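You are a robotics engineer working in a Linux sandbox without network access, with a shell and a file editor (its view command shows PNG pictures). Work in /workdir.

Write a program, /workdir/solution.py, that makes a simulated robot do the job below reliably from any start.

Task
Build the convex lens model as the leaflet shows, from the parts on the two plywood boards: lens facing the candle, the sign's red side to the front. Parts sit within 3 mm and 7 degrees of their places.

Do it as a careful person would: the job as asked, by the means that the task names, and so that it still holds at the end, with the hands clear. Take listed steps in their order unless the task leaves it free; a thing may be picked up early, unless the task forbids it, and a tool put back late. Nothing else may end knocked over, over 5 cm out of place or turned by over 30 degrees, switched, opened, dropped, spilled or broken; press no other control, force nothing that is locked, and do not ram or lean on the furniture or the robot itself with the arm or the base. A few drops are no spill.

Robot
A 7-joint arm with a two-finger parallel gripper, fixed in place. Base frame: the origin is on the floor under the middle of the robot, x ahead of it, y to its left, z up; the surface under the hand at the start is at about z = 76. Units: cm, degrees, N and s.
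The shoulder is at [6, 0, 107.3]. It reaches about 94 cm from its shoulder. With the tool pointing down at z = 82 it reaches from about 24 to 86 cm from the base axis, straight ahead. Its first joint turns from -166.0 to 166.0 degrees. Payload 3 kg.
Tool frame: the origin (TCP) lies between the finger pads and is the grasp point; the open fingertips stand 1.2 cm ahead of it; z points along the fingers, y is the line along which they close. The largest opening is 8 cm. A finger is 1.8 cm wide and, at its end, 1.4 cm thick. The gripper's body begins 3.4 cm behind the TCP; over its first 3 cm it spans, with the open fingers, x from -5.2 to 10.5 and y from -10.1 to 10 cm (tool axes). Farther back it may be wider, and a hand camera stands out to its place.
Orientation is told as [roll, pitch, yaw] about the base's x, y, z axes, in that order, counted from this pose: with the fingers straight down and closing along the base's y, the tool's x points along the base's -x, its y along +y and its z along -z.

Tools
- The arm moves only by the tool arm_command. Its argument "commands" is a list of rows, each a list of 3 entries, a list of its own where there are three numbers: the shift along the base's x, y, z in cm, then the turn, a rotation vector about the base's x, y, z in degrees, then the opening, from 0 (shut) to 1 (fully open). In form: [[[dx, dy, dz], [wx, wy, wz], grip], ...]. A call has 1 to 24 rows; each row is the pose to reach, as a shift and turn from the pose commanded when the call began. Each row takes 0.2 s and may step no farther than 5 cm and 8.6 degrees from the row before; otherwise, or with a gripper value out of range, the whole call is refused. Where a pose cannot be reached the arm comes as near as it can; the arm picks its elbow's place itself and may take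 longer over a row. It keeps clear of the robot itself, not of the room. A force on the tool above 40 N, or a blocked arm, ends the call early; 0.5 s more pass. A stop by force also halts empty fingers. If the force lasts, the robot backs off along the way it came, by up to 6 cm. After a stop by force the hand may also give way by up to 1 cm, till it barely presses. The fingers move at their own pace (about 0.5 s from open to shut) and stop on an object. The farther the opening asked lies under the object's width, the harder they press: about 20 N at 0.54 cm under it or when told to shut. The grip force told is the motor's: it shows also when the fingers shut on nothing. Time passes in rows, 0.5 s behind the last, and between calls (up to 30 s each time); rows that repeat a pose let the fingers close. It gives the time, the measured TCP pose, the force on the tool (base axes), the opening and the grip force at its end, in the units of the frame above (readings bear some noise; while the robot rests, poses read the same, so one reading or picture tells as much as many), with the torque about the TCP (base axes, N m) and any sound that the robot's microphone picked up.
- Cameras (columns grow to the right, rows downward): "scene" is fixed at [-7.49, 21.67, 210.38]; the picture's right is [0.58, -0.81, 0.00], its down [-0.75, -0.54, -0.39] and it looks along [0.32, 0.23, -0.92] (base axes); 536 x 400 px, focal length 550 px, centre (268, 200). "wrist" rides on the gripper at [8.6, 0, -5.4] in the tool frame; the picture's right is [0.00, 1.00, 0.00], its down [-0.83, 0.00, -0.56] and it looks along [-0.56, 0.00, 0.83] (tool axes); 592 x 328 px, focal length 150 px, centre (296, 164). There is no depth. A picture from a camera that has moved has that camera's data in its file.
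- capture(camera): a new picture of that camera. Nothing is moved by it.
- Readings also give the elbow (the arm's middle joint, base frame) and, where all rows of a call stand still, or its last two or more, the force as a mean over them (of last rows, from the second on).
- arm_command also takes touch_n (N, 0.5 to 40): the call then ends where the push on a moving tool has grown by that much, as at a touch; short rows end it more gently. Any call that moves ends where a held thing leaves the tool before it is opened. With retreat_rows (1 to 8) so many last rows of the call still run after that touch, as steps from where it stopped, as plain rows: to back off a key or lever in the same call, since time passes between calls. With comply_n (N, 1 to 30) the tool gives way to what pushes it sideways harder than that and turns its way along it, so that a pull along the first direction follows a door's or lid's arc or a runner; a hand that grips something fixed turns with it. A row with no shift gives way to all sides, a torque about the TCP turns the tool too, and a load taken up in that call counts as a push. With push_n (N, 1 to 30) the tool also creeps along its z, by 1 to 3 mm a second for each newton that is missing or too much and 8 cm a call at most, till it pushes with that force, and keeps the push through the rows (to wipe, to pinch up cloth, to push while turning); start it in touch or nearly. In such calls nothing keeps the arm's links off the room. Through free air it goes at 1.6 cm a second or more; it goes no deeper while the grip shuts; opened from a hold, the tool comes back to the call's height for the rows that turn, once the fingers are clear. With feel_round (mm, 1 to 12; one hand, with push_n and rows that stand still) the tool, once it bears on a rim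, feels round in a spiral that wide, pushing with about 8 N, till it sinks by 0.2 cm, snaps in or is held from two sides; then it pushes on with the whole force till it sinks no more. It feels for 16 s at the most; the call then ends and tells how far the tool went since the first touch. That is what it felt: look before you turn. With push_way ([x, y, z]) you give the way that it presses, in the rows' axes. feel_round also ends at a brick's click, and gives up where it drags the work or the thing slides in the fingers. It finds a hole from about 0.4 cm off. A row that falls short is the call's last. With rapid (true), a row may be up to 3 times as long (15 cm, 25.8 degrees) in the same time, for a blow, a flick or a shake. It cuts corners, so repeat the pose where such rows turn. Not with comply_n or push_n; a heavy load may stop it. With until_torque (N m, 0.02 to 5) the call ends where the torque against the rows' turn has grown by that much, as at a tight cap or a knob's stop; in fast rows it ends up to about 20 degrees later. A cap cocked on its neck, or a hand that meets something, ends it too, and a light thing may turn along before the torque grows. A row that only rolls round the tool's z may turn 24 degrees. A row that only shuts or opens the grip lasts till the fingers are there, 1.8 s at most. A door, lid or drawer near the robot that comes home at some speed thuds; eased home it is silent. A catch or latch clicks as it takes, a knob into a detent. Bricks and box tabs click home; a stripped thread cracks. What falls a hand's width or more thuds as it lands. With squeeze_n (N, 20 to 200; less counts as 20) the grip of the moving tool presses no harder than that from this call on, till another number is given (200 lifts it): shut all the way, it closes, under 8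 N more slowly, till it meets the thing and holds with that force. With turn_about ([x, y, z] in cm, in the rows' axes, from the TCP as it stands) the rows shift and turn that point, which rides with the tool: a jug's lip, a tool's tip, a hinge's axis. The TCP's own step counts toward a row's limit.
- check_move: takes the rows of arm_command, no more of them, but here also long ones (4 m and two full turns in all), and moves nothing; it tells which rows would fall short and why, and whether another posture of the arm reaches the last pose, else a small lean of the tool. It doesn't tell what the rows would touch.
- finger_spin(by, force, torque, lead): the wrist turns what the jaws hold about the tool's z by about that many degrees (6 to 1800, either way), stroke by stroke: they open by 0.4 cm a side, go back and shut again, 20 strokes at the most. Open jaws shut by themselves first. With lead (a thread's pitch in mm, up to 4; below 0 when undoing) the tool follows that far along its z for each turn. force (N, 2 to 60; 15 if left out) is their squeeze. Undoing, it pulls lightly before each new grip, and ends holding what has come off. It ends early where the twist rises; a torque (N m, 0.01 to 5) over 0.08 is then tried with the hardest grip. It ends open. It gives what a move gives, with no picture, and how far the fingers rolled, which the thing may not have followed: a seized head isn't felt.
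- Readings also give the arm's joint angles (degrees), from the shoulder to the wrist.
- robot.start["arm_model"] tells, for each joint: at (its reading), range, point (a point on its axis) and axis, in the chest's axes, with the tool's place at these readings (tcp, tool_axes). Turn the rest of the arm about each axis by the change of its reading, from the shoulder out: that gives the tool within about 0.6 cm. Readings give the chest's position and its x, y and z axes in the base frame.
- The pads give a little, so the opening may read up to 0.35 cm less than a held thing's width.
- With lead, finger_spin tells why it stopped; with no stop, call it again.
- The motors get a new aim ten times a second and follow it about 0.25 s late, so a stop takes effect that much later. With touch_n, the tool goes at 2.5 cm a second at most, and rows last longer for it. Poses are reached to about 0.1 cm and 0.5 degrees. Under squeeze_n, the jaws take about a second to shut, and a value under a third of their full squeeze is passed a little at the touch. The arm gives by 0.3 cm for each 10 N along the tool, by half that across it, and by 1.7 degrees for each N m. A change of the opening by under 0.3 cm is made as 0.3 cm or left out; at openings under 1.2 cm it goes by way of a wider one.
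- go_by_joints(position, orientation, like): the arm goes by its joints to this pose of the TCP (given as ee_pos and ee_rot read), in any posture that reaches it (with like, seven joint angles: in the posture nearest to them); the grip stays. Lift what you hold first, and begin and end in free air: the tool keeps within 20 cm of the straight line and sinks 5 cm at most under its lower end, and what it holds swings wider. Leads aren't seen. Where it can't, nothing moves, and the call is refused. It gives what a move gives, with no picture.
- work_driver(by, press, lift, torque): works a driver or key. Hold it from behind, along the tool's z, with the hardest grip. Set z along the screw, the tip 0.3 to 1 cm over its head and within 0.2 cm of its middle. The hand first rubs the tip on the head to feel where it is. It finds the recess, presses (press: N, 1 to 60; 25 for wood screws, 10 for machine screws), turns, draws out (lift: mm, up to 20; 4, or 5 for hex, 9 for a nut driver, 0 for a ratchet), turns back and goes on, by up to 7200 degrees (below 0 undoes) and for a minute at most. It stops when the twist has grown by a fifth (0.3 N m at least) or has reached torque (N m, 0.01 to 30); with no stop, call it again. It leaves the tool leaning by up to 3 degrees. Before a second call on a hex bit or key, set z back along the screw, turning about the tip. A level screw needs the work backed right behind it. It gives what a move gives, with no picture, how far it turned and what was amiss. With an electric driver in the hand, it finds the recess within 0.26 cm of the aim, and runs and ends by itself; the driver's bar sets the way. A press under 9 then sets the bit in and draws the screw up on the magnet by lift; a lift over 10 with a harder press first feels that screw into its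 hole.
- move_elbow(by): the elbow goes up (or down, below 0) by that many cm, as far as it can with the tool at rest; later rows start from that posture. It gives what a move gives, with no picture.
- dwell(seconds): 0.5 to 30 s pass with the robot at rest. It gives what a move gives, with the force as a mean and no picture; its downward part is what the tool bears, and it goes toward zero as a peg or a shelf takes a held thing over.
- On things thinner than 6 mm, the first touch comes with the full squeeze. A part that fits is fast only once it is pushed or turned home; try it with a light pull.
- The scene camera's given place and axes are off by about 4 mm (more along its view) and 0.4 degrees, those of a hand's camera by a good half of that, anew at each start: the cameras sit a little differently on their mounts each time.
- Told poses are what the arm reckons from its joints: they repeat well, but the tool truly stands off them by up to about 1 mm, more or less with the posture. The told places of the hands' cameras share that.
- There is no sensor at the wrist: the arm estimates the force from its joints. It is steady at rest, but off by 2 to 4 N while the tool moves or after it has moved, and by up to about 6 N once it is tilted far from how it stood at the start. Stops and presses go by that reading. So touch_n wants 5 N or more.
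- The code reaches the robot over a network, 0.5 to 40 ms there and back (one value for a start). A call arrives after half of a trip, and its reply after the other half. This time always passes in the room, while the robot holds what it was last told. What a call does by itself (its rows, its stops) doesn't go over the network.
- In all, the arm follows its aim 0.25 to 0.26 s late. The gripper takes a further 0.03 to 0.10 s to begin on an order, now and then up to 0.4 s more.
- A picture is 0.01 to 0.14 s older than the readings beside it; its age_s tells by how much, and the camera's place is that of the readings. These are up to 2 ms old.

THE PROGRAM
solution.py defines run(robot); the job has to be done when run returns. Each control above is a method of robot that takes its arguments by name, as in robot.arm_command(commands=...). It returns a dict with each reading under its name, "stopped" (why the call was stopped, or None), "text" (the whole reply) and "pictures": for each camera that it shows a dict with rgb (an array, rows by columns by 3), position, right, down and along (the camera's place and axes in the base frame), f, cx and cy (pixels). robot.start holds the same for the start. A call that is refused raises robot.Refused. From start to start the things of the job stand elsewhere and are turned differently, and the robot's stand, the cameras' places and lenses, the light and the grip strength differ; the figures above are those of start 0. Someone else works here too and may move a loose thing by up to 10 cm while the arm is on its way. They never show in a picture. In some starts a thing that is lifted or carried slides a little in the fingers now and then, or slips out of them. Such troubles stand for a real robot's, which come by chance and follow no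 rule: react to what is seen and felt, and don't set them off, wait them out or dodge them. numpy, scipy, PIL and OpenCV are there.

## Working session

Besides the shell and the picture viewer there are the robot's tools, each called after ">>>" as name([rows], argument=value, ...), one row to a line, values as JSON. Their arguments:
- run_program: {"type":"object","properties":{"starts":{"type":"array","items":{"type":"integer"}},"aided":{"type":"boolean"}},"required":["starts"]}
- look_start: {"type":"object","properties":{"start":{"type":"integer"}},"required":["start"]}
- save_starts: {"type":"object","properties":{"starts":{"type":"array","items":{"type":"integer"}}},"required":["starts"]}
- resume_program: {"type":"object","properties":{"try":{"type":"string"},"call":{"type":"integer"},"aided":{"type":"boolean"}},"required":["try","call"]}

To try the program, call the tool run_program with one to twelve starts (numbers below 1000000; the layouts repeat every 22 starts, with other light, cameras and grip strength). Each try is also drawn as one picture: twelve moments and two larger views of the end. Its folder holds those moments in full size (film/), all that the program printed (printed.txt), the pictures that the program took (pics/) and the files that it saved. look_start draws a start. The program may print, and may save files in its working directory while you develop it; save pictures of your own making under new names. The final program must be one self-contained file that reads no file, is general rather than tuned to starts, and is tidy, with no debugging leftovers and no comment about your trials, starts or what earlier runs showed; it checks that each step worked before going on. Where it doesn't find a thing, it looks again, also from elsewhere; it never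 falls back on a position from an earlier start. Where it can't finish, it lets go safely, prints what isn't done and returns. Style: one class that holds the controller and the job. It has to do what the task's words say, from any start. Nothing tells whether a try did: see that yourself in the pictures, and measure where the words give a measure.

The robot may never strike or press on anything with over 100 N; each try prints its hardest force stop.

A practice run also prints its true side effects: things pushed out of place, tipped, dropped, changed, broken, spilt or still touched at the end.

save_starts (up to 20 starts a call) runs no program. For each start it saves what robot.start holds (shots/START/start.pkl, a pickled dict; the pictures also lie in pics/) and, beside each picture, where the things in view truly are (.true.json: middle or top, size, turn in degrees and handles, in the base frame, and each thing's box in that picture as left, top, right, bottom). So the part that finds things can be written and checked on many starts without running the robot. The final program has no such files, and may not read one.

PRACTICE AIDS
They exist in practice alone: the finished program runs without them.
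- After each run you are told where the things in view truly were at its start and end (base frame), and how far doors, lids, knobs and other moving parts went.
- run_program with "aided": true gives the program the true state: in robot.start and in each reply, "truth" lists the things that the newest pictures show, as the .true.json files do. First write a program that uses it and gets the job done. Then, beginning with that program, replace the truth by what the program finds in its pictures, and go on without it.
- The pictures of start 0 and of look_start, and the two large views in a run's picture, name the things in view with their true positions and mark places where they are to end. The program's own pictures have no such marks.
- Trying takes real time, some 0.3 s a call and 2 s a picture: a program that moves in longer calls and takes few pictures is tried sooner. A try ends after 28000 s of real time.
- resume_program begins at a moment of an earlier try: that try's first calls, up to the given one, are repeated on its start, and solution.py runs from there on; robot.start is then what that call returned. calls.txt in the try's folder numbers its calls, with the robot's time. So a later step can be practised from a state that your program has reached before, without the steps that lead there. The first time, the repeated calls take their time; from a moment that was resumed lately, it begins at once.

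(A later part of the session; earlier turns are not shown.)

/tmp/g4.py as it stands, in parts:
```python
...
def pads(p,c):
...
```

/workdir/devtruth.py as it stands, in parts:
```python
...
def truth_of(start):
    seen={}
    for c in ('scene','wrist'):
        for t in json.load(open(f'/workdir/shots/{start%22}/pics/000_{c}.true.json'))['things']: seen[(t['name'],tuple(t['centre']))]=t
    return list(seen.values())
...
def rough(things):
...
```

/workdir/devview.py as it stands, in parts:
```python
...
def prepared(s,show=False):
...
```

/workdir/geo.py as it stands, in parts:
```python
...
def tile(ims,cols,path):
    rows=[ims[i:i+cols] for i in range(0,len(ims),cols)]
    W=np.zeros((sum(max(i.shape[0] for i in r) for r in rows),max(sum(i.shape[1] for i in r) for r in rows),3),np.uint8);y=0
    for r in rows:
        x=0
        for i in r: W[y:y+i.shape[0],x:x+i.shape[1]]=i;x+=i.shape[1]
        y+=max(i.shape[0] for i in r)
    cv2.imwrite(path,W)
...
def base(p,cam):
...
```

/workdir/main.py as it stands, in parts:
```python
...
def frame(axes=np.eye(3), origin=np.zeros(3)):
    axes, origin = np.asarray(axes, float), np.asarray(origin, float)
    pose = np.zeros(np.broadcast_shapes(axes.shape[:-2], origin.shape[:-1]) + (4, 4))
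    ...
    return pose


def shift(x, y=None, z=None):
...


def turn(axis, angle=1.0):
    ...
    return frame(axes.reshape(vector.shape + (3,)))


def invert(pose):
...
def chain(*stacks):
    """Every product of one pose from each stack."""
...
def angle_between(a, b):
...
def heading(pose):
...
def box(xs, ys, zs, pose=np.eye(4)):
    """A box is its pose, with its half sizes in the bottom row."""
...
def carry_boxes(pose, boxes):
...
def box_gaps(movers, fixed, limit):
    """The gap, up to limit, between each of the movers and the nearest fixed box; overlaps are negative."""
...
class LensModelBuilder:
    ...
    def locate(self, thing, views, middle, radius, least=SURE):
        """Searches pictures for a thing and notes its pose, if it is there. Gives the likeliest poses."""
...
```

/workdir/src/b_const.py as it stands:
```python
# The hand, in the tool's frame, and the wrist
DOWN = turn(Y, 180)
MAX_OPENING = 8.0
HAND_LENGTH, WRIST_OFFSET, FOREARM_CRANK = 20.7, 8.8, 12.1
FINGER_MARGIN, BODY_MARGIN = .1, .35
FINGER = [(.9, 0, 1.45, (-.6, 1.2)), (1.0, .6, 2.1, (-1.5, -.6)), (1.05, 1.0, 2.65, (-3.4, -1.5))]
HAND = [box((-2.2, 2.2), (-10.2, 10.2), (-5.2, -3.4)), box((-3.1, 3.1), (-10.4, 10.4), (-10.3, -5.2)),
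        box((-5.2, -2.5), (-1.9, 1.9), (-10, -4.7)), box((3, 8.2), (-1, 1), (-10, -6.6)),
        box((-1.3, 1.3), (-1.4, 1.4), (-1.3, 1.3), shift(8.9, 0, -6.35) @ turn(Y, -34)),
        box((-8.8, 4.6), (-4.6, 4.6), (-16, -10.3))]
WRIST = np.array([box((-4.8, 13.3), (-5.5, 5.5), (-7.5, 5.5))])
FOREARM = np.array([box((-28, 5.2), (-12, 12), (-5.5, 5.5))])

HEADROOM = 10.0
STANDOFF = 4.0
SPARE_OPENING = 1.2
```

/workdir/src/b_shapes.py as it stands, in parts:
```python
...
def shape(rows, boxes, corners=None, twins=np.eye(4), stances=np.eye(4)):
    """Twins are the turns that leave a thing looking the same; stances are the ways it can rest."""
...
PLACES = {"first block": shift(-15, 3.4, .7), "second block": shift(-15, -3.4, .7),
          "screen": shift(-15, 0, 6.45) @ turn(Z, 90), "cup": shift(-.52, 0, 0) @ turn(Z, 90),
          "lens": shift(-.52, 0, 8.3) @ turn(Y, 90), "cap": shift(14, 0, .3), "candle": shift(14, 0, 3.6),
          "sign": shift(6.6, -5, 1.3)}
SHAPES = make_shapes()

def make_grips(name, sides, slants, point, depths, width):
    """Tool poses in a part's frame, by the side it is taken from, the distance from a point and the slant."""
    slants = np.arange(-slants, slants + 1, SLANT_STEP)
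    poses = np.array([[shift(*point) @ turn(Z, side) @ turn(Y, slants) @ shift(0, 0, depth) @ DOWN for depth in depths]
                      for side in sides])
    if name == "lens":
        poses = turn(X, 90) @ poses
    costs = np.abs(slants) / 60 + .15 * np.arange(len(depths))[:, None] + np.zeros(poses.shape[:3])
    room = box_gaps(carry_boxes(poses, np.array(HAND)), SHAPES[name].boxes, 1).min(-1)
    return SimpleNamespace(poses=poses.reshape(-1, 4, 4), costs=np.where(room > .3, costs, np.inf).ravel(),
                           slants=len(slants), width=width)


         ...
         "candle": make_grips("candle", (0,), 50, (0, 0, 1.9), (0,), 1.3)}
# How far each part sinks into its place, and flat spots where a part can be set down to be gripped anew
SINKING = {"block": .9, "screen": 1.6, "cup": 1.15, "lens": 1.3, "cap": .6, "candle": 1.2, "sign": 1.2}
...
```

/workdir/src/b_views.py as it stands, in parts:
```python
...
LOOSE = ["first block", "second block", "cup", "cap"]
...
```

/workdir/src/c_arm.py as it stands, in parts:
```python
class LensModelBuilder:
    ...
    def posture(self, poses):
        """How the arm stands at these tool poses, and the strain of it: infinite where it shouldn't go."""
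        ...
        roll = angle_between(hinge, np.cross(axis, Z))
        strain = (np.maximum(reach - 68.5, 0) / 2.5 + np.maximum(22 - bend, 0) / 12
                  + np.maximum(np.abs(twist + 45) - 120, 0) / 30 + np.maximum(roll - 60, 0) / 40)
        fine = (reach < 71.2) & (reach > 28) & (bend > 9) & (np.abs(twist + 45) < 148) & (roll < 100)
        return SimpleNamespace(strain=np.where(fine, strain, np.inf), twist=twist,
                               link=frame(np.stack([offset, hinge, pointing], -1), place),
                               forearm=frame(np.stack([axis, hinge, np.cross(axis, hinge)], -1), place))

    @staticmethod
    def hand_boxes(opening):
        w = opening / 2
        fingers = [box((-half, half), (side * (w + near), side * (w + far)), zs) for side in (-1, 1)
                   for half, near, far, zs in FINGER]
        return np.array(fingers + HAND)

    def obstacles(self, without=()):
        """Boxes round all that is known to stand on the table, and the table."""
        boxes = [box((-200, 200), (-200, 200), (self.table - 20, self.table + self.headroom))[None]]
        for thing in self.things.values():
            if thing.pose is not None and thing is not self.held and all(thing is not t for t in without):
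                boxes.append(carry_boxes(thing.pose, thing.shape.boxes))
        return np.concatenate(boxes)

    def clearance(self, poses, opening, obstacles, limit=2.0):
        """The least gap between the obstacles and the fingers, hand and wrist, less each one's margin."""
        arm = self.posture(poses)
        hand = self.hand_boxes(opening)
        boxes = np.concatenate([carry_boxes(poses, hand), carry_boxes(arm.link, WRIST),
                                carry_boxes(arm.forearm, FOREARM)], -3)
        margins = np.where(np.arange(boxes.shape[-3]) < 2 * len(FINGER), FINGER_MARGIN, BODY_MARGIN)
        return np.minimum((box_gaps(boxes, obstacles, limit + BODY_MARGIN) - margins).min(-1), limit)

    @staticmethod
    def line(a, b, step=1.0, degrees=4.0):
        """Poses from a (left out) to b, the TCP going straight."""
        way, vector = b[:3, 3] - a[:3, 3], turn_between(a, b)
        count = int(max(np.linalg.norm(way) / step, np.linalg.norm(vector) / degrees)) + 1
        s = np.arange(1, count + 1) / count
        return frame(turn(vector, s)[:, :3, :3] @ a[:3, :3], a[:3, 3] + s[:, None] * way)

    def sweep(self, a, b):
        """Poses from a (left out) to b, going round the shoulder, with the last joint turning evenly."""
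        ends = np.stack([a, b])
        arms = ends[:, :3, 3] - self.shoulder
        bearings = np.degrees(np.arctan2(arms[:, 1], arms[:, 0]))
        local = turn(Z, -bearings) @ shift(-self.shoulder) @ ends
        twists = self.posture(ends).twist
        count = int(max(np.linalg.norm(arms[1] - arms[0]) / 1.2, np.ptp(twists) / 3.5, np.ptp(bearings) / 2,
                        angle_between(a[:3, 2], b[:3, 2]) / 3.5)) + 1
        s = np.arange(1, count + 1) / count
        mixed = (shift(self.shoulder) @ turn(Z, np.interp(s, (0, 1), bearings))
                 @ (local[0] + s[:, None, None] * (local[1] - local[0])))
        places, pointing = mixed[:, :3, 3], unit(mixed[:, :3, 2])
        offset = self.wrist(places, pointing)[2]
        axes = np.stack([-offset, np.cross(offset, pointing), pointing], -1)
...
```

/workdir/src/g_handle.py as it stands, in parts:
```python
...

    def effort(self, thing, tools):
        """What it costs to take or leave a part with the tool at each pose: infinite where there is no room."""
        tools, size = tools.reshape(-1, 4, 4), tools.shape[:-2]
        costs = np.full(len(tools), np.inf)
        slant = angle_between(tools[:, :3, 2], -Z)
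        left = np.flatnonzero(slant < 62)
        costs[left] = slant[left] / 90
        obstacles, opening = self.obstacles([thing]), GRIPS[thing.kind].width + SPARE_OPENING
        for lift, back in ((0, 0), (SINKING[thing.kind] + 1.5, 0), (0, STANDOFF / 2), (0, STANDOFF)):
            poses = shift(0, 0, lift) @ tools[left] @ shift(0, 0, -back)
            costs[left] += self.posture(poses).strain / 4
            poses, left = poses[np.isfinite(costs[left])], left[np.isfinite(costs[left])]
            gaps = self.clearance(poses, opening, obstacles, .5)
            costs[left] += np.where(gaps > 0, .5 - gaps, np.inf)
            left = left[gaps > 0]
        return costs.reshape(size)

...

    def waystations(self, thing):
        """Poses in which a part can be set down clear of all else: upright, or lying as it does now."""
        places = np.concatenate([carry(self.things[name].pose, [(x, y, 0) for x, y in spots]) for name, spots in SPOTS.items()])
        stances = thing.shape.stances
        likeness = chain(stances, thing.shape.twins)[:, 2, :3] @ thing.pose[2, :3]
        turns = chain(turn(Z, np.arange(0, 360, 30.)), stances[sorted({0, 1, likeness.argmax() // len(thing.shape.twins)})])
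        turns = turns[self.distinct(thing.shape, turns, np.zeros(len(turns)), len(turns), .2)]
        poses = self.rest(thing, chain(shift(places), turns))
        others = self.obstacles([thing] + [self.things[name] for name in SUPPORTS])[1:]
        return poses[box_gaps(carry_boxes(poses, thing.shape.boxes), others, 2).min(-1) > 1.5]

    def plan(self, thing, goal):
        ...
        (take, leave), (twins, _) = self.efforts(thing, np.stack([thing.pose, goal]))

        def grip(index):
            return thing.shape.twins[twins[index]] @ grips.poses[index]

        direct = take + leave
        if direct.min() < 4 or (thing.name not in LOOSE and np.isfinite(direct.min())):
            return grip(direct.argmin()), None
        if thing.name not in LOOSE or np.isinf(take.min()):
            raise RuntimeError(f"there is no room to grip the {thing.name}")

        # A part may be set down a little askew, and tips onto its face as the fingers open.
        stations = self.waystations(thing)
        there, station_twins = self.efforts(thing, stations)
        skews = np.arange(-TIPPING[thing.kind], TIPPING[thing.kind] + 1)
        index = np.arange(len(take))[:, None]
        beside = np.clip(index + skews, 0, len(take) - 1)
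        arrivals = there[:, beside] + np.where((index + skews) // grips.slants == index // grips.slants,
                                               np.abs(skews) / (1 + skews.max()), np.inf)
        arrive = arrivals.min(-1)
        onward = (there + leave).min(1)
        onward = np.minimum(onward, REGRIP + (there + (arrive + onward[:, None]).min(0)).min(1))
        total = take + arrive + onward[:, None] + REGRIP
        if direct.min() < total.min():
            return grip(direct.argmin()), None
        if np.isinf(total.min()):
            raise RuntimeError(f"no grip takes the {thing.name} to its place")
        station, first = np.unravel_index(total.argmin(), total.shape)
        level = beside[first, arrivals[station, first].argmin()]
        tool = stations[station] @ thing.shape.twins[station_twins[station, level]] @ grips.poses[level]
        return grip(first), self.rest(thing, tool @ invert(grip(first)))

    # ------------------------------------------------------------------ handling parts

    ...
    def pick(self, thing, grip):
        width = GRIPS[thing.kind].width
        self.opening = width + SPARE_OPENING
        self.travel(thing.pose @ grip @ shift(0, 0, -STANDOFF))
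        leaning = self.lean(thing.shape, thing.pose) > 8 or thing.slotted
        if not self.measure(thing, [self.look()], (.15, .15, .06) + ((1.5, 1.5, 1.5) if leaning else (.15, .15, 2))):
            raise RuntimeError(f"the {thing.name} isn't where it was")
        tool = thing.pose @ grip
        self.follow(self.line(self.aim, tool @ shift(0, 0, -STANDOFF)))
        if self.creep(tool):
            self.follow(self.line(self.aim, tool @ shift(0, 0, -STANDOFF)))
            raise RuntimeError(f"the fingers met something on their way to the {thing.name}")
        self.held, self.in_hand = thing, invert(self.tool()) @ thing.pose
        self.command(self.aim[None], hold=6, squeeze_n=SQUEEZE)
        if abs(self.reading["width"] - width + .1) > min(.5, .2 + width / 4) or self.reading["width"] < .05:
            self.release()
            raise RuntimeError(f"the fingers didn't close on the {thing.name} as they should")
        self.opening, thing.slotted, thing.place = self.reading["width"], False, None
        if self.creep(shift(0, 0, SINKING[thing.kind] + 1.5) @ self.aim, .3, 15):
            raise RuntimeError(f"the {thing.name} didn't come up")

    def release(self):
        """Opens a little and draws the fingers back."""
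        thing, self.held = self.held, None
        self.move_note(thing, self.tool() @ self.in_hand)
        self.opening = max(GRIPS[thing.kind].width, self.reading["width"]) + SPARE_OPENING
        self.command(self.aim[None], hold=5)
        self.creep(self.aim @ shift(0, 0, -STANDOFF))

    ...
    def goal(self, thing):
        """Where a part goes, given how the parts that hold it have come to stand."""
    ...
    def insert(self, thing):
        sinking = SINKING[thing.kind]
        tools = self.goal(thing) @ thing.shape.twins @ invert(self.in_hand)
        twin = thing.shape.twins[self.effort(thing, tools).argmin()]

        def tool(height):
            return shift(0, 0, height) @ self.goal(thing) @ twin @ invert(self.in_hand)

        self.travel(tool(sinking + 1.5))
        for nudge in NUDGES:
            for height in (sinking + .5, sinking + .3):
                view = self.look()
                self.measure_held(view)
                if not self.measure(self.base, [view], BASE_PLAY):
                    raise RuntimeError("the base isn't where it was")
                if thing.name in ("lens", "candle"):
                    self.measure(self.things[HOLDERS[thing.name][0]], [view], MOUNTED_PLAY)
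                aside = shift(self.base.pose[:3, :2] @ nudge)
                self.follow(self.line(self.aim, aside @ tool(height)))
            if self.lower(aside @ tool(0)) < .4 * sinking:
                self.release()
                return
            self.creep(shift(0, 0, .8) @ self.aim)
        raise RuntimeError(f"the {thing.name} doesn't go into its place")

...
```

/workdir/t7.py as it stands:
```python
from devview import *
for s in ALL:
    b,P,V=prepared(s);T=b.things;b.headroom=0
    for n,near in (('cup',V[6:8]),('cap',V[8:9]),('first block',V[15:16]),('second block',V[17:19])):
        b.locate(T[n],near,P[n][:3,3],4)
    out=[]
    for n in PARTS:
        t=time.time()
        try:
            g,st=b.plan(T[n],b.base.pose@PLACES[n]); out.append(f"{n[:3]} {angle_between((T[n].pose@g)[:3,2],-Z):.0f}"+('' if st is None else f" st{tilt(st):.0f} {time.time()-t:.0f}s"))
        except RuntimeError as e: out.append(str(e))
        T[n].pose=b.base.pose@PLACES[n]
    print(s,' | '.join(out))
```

```bash
cd /workdir; cat > t8.py <<'E'
from devview import *
for s,n,i in ((0,'second block',17),(1,'first block',15),(3,'second block',17),(17,'second block',17),(20,'second block',17)):
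    b,P,V=prepared(s);T=b.things;b.headroom=0
    for m,near in (('cup',V[6:8]),('cap',V[8:9]),('first block',V[15:16]),('second block',V[17:19])):
        b.locate(T[m],near,P[m][:3,3],4)
    t=T[n]
    R=Rotation.random(150000,random_state=0).as_matrix();R=R[R[:,2,2]<-.45]
    tools=frame(R,t.pose[:3,3])@shift(0,0,-1.0)
    st=b.posture(tools).strain; ok=np.isfinite(st)
    gaps=np.full(len(R),-9.);gaps[ok]=b.clearance(tools[ok],4.2,b.obstacles([t]),.5)
    mis=np.degrees(np.arccos(np.abs(R[:,:,1]@t.pose[:3,:3])))
    loc=invert(T['screen board'].pose)@t.pose
    print(s,n,'on board',loc[:3,3].round(1),'axis',loc[:3,2].round(2),'x',loc[:3,0].round(2),'r',np.hypot(*(t.pose[:2,3]-(6,0))).round(1),'reachable',ok.sum(),'clear',(gaps>0).sum())
    for ax in range(3):
        for name,sel in (('reach',ok),('clear',gaps>0)):
            k=np.flatnonzero(sel);k=k[np.argmin(mis[k,ax])]
            print('    axis',ax,name,'mis',mis[k,ax].round(),'tilt',angle_between(R[k,:,2],-Z).round(),'roll',np.degrees(np.arcsin(R[k,2,1])).round(),'strain',st[k].round(1),'gap',gaps[k].round(1),end=' |')
        print()
E
python3 t8.py
```

```text
0 second block on board [ 8.6 12.2 -0.4] axis [-0.13  0.99  0.  ] x [ 0.  0. -1.] r 80.5 reachable 10719 clear 119
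    axis 0 reach mis 27.0 tilt 63.0 roll 63.0 strain 0.6 gap -6.4 |    axis 0 clear mis 75.0 tilt 15.0 roll 15.0 strain 0.8 gap 0.0 |
    axis 1 reach mis 1.0 tilt 26.0 roll 0.0 strain 0.0 gap -3.4 |    axis 1 clear mis 3.0 tilt 4.0 roll -1.0 strain 0.9 gap 0.0 |
    axis 2 reach mis 1.0 tilt 24.0 roll 0.0 strain 1.0 gap -0.5 |    axis 2 clear mis 28.0 tilt 6.0 roll -5.0 strain 0.9 gap 0.1 |
1 first block on board [-13.4   6.5  -0.4] axis [-1.    0.01  0.  ] x [-0.  0. -1.] r 84.7 reachable 6759 clear 0
    axis 0 reach mis 27.0 tilt 63.0 roll 63.0 strain 1.1 gap -6.3 |Traceback (most recent call last):
  File "/workdir/t8.py", line 16, in <module>
    k=np.flatnonzero(sel);k=k[np.argmin(mis[k,ax])]
                              ~~~~~~~~~^^^^^^^^^^^
    return _wrapfunc(a, 'argmin', axis=axis, out=out, **kwds)
    return bound(*args, **kwds)
ValueError: attempt to get argmin of an empty sequence
```

```bash
cd /workdir; python3 - <<'E'
s=open('t8.py').read()
s=s.replace("k=np.flatnonzero(sel);k=","k=np.flatnonzero(sel)\n            if not len(k): continue\n            k=").replace("for ax in range(3):","k=gaps.argmax();print('    best gap',gaps[k].round(2),mis[k].round())\n    for ax in range(3):\n        if mis[:,ax][ok].min()>20: continue").replace("(0,'second block',17),","")
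open('t8.py','w').write(s)
E
python3 t8.py; python3 - <<'E'
import json,numpy as np
from devtruth import *
for s in range(22):
    P=rough(truth_of(s));B=invert(P['screen board']);L=invert(P['lens board'])
    print(s,*[f"{(B@P[n])[:3,3].round(1)} h{heading(B@P[n]):.0f} r{np.hypot(*(P[n][:2,3]-(6,0))):.0f}" for n in ('first block','second block')],'| cap',(L@P['cap'])[:3,3].round(1),'cup',(L@P['cup'])[:2,3].round(1))
E
```

```text
1 first block on board [-13.4   6.5  -0.4] axis [-1.    0.01  0.  ] x [-0.  0. -1.] r 84.7 reachable 6759 clear 0
    best gap -0.02 [81. 32. 59.]
    axis 1 reach mis 1.0 tilt 47.0 roll 1.0 strain 1.3 gap -4.5 |
    axis 2 reach mis 8.0 tilt 53.0 roll -7.0 strain 1.2 gap -2.7 |
3 second block on board [-9.3  6.7  1.6] axis [0. 0. 1.] x [ 0.57  0.82 -0.  ] r 84.6 reachable 7335 clear 0
    best gap -0.01 [62. 31. 78.]
    axis 0 reach mis 0.0 tilt 34.0 roll -0.0 strain 0.6 gap -5.6 |
    axis 1 reach mis 11.0 tilt 34.0 roll -9.0 strain 1.1 gap -0.6 |
17 second block on board [-2.  -2.8  1.7] axis [0. 0. 1.] x [-0.62  0.79 -0.  ] r 74.3 reachable 16214 clear 2118
    best gap 0.5 [31. 59. 84.]
    axis 0 reach mis 0.0 tilt 13.0 roll -0.0 strain 0.0 gap -0.6 |    axis 0 clear mis 10.0 tilt 43.0 roll -3.0 strain 0.0 gap 0.0 |
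    axis 1 reach mis 0.0 tilt 4.0 roll -0.0 strain 0.2 gap -1.0 |    axis 1 clear mis 1.0 tilt 23.0 roll 1.0 strain 0.8 gap 0.1 |
20 second block on board [-12.3   3.4  -0.4] axis [-1.    0.03  0.  ] x [-0.03 -1.    0.  ] r 80.4 reachable 10723 clear 56
    best gap 0.5 [ 4. 87. 88.]
    axis 0 reach mis 1.0 tilt 43.0 roll 1.0 strain 0.4 gap -3.6 |    axis 0 clear mis 2.0 tilt 8.0 roll 1.0 strain 0.7 gap 0.3 |
    axis 2 reach mis 0.0 tilt 40.0 roll 0.0 strain 0.0 gap -0.9 |    axis 2 clear mis 59.0 tilt 7.0 roll 6.0 strain 1.7 gap 0.0 |
0 [ 3.1 -8.1  1.6] h-159 r67 [ 8.6 12.4 -0.4] h-82 r80 | cap [9.3 2.3 0.9] cup [-7.9  4.4]
1 [-13.4   6.6  -0.4] h163 r85 [ 4.7 11.5 -0.4] h8 r71 | cap [ 0.6 -4.7  0.9] cup [11.6  2.1]
2 [-12.5  -6.8  -0.4] h-60 r83 [ 3.5 -5.5  1.6] h0 r73 | cap [ 0.6 -8.6  0.9] cup [-3.5  4. ]
3 [-8.3 -8.   1.6] h-50 r74 [-9.2  6.7  1.6] h55 r85 | cap [  5.8 -11.1  -0.1] cup [0.4 6.9]
4 [-1.5  3.2  1.6] h-6 r77 [-1.1 -2.9  1.6] h-175 r73 | cap [5.  6.9 0.9] cup [-3.4  4. ]
5 [-4.5 -8.4  1.6] h36 r77 [ 6.9 -2.9  1.6] h-126 r73 | cap [-8.  -6.8  0.9] cup [3.5 7.9]
6 [ 9.3 -0.3  1.6] h-63 r72 [ 0.3 -8.   1.6] h25 r71 | cap [ 0.7 -5.7  0.9] cup [-3.5  4.1]
7 [-7.9  1.5  1.6] h63 r79 [ 8.6 11.6 -0.4] h49 r78 | cap [10.9 -3.2 -0. ] cup [-3.6  6.1]
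8 [-0.  -2.2  1.6] h-0 r64 [12.2 -6.6 -0.4] h-66 r52 | cap [5.1 1.  0.9] cup [-4.1  5.7]
9 [-6.5 -2.5  1.6] h-20 r83 [ 8.  -8.4  1.6] h12 r68 | cap [-7.9 -5.1  0.9] cup [8.7 4.7]
10 [-3.1 -8.8  1.6] h-136 r76 [  5.1 -11.6  -0.4] h94 r70 | cap [ 5.8 11.5 -0.1] cup [-4.   6.8]
11 [8.7 2.7 1.6] h16 r69 [-8.6 -2.5  1.6] h14 r76 | cap [ 3.2 -0.3  0.9] cup [-0.  11.2]
12 [12.7 -3.3 -0.4] h7 r66 [ 6.5 -8.1  1.6] h-9 r67 | cap [ -7.8 -11.6  -0.1] cup [-4.   8.7]
13 [9.3 0.4 1.6] h6 r68 [ 6.4 11.6 -0.4] h-179 r78 | cap [ 3.6 -1.3  0.9] cup [4.7 8.1]
14 [8.8 2.8 1.6] h171 r77 [-8.6 -3.5  1.6] h-72 r80 | cap [7.  1.8 0.9] cup [-4.4  7.2]
15 [-8.2 -1.8  1.6] h-69 r80 [ 6.  -3.1  1.6] h-125 r70 | cap [ 8.8 10.4  0.1] cup [-6.8  7.3]
16 [-9.4 -7.5  1.6] h-111 r76 [ 0.6 -4.4  1.6] h119 r72 | cap [2.6 1.6 0.9] cup [-6.1  7.5]
17 [ -3.6 -12.7  -0.4] h149 r69 [-2.  -2.8  1.6] h128 r74 | cap [8.1 6.8 0.9] cup [-5.3  5.3]
18 [-9.1 -8.2  1.6] h-17 r80 [ 7.4 -0.5  1.6] h17 r77 | cap [ 6.3 11.3 -0. ] cup [-3.9  7.1]
19 [-9.1 -2.6  1.6] h-157 r71 [ -3.8 -12.5  -0.4] h125 r60 | cap [3.1 3.6 0.9] cup [-5.8  6.3]
20 [-0.6 -3.8  1.6] h-24 r67 [-12.3   3.3  -0.4] h-91 r80 | cap [ 0.9 -7.9  0.9] cup [5.1 6.3]
21 [ 5.  -3.4  1.6] h-176 r64 [12.4 -3.6 -0.4] h68 r59 | cap [ 6.2 10.3  0.1] cup [-6.3  6.8]
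```

```bash
cd /workdir; python3 - <<'E'
p='/workdir/src/c_arm.py';s=open(p).read()
a=s.index("    @staticmethod\n    def hand_boxes");b=s.index("    def obstacles(")
s=s[:a]+'''    @staticmethod
    def hand_boxes(opening):
        """The fingers' boxes, then the hand's, in the tool's frame."""
        boxes = np.tile(np.concatenate([FINGERS, HAND]), np.shape(opening) + (1, 1, 1))
        boxes[..., :len(FINGERS), 1, 3] += np.sign(FINGERS[:, 1, 3]) * np.asarray(opening)[..., None] / 2
        return boxes

'''+s[b:]
s=s.replace("< 2 * len(FINGER)","< len(FINGERS)")
open(p,'w').write(s)
open('/workdir/src/b_const.py','w').write('''# The hand, in the tool's frame, and the wrist
DOWN = turn(Y, 180)
MAX_OPENING = 8.0
HAND_LENGTH, WRIST_OFFSET, FOREARM_CRANK = 20.7, 8.8, 12.1
FINGER_MARGIN, BODY_MARGIN = .1, .25
FINGERS = np.array([box((-half, half), (side * near, side * far), zs) for side in (-1, 1) for half, near, far, zs in
                    [(.9, 0, 1.45, (-.6, 1.2)), (1.0, .6, 2.1, (-1.5, -.6)), (1.05, 1.0, 2.65, (-3.4, -1.5))]])
HAND = np.array([box((-2.2, 2.2), (-10.2, 10.2), (-5.2, -3.4)), box((-3.1, 3.1), (-10.4, 10.4), (-10.3, -5.2)),
                 box((-5.2, -2.5), (-1.9, 1.9), (-10, -4.7)), box((3, 8.2), (-1, 1), (-10, -6.6)),
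                 box((-1.3, 1.3), (-1.4, 1.4), (-1.3, 1.3), shift(8.9, 0, -6.35) @ turn(Y, -34)),
                 box((-8.8, 4.6), (-4.6, 4.6), (-16, -10.3))])
WRIST = np.array([box((-4.8, 13.3), (-5.5, 5.5), (-7.5, 5.5))])
FOREARM = np.array([box((-28, 5.2), (-12, 12), (-5.5, 5.5))])
HEADROOM = 10.0
STANDOFF = 4.0
SPARE_OPENING = 1.2


''')
p='/workdir/src/b_shapes.py';s=open(p).read()
a=s.index("def make_grips");b=s.index("# How far each part sinks")
s=s[:a]+'''def make_grips(name, sides, most_slant, height, depths):
    """Tool poses in a part's frame: by the side it is taken from, the depth of the grip and the tool's slant."""
    slants = np.arange(-most_slant, most_slant + 1, 10)
    poses = np.array([[shift(0, 0, height) @ side @ turn(Y, slants) @ shift(0, 0, depth) @ DOWN for depth in depths]
                      for side in sides])
    costs = np.abs(slants) / 120 + .08 * np.arange(len(depths))[:, None] + np.zeros(poses.shape[:3])
    room = box_gaps(carry_boxes(poses, HAND), SHAPES[name].boxes, 1).min(-1)
    return SimpleNamespace(poses=poses.reshape(-1, 4, 4), costs=np.where(room > .3, costs, np.inf).ravel(), slants=len(slants))


GRIPS = {"block": make_grips("block", [np.eye(4), turn(Z, 90), turn(X, 90)], 180, 0, (.85, 1.1, 1.3)),
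         "screen": make_grips("screen", [np.eye(4)], 40, 4.6, (0, .5)),
         "sign": make_grips("sign", turn(Z, [0, 180]), 50, 1.4, (0, .5)),
         "cup": make_grips("cup", turn(Z, np.arange(0, 180, 15)), 30, 7.0, (0,)),
         "lens": make_grips("lens", [turn(X, 90)], 0, 0, (.8, 1.1)),
         "cap": make_grips("cap", [np.eye(4)], 130, 0, (.6, 1.1, 1.35)),
         "candle": make_grips("candle", [np.eye(4)], 50, 1.9, (0,))}
'''+s[b:]
open(p,'w').write(s)

p='/workdir/src/g_handle.py';s=open(p).read()
a=s.index("    def effort(");b=s.index("    def waystations(")
s=s[:a]+'''    @staticmethod
    def width(thing, grips):
        """How wide a part is between the pads."""
        if thing.kind == "cup":
            return np.full(grips.shape[:-2], CUP_WIDTH)
        return np.ptp(grips[..., :3, 1] @ thing.shape.corners.T, axis=-1)

    def effort(self, thing, poses, grips):
        """What it costs to take or leave a part at these poses by these grips: infinite where there is no room."""
        size = (poses @ grips).shape[:-2]
        tools = (poses @ grips).reshape(-1, 4, 4)
        openings = np.broadcast_to(self.width(thing, grips) + SPARE_OPENING, size).ravel()
        slant = angle_between(tools[:, :3, 2], -Z)
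        costs = np.where((slant < 62) & (np.abs(tools[:, 2, 1]) < .45), slant / 90, np.inf)
        obstacles = self.obstacles([thing])
        for lift, back in ((0, 0), (SINKING[thing.kind] + 1.5, 0), (0, STANDOFF / 2), (0, STANDOFF)):
            left = np.flatnonzero(np.isfinite(costs))
            for some in np.array_split(left, len(left) // 5000 + 1):
                at = shift(0, 0, lift) @ tools[some] @ shift(0, 0, -back)
                gaps = self.clearance(at, openings[some], obstacles, .5)
                costs[some] += self.posture(at).strain / 4 + np.where(gaps > 0, .5 - gaps, np.inf)
        return costs.reshape(size)

    def efforts(self, thing, poses):
        """For each pose of a part and each of its grips: the least effort, and which twin of the pose gives it."""
        costs = self.effort(thing, (poses[:, None] @ thing.shape.twins)[:, :, None], GRIPS[thing.kind].poses)
        return costs.min(1) + GRIPS[thing.kind].costs, costs.argmin(1)

    def rough_grip(self, thing):
        """A grip that isn't square to the part, for getting it out of a tight place; None if there is none."""
        tools = chain(shift(thing.pose[:3, 3]), turn(Z, np.arange(0, 360, 6.)), turn(Y, np.arange(-45, 46, 5.)),
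                      turn(X, np.arange(-15, 16, 5.)), DOWN, shift([-.5, 0, .5], 0, [[-.7], [-1.2]]))
        grips = invert(thing.pose) @ tools
        askew = angle_between(grips[:, None, :3, 1], chain(thing.shape.twins, GRIPS[thing.kind].poses[::GRIPS[thing.kind].slants])[:, :3, 1]).min(1)
        grips, askew = grips[askew < 40], askew[askew < 40]
        costs = self.effort(thing, thing.pose, grips) + askew / 15
        return grips[costs.argmin()] if np.isfinite(costs.min()) else None

'''+s[b:]
s=s.replace('''        if thing.name not in LOOSE or np.isinf(take.min()):
''','''        if thing.name not in LOOSE:
''')
s=s.replace('''        if np.isinf(total.min()):
            raise RuntimeError(f"no grip takes the {thing.name} to its place")
''','''        if np.isinf(total.min()):
            rough = self.rough_grip(thing) if np.isfinite(onward.min()) else None
            if rough is None:
                raise RuntimeError(f"no grip takes the {thing.name} to its place")
            poses = (stations[:, None] @ thing.shape.twins)
            costs = self.effort(thing, poses, rough) + onward[:, None] + angle_between(poses[..., 2, :3], thing.pose[2, :3]) / 10
            return rough, poses.reshape(-1, 4, 4)[costs.argmin()]
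''')
s=s.replace("width = GRIPS[thing.kind].width\n","width = self.width(thing, grip)\n")
s=s.replace("self.opening = max(GRIPS[thing.kind].width, self.reading[\"width\"]) + SPARE_OPENING","self.opening = self.reading[\"width\"] + SPARE_OPENING")
s=s.replace('''        tools = self.goal(thing) @ thing.shape.twins @ invert(self.in_hand)
        twin = thing.shape.twins[self.effort(thing, tools).argmin()]''','''        twin = thing.shape.twins[self.effort(thing, self.goal(thing) @ thing.shape.twins, invert(self.in_hand)).argmin()]''')
open(p,'w').write(s)
open('/workdir/src/b_views.py','a').write("CUP_WIDTH = 5.4\n\n\n")
E
./build.sh; python3 t7.py; cat > t8.py <<'E'
from devview import *
b,P,V=prepared(17);T=b.things;b.headroom=0
for n in ('cup','cap'): T[n].pose=P[n]
print(P['leaflet'][:3,3]); b.locate(T['leaflet'],V[2:4],P['base'][:3,3],50); print((invert(b.base.pose)@T['leaflet'].pose)[:3,3])
t=T['second block']
for n in ('first block','second block'):
    c=b.efforts(t,(b.base.pose@PLACES[n])[None])[0]; print(n,np.isfinite(c).sum(),c.min())
E
python3 t8.py
```

```text
0 fir 0 | sec 7 st90 4s | scr 10 | cup 0 | len 45 | cap 0 | can 0 | sig 0
1 fir 21 st0 4s | sec 30 st0 2s | scr 0 | cup 23 | len 45 | cap 0 | can 0 | sig 0
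3 fir 0 | sec 35 st0 3s | scr 0 | cup 0 | len 45 | cap 25 st30 2s | can 0 | sig 0
4 fir 20 | sec 0 | scr 0 | cup 0 | len 30 | cap 0 | can 0 | sig 0
6 fir 0 | sec 0 | scr 20 | cup 0 | len 30 | cap 0 | can 0 | sig 0
7 fir 20 | sec 0 st90 3s | scr 0 | cup 0 | len 30 | cap 41 | can 0 | sig 0
8 fir 0 | sec 30 st0 1s | scr 0 | cup 0 | len 45 | cap 0 | can 0 | sig 0
11 fir 0 | sec 0 | scr 0 | cup 22 | len 45 | cap 0 | can 0 | sig 0
12 fir 30 st20 3s | sec 0 | scr 20 | cup 0 | len 45 | cap 15 st30 2s | can 0 | sig 0
15 fir 10 | sec 0 | scr 20 | cup 0 | len 30 | cap 4 st30 2s | can 0 | sig 0
17 fir 30 st20 2s | no grip takes the second block to its place | scr 10 | cup 0 | len 45 | cap 0 | can 0 | sig 30
20 fir 20 | sec 11 st90 2s | scr 0 | cup 0 | len 45 | cap 0 | can 0 | sig 0
[46.15 48.24 78.4 ]
[-22.51 -14.44  -0.04]
first block 19 0.12585142577590225
second block 11 0.35368585851105305
```

```bash
cd /workdir; ls; cat build.sh; wc -l src/*.py
```

```text
__pycache__
build.sh
cam.py
cstat.py
dev.py
devtruth.py
devview.py
geo.py
main.py
pics
runs
shots
solution.py
src
start0
t1.py
t2.py
t3.py
t4.py
t5.py
t6.py
t7.py
t8.py
tr.py
up.py
v
#!/bin/bash
cd /workdir; cat src/[a-z]_*.py > main.py
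  123 src/a_math.py
   18 src/b_const.py
  220 src/b_shapes.py
  175 src/b_views.py
  192 src/c_arm.py
   57 src/d_look.py
  154 src/e_find.py
  131 src/f_survey.py
  208 src/g_handle.py
 1278 total
```

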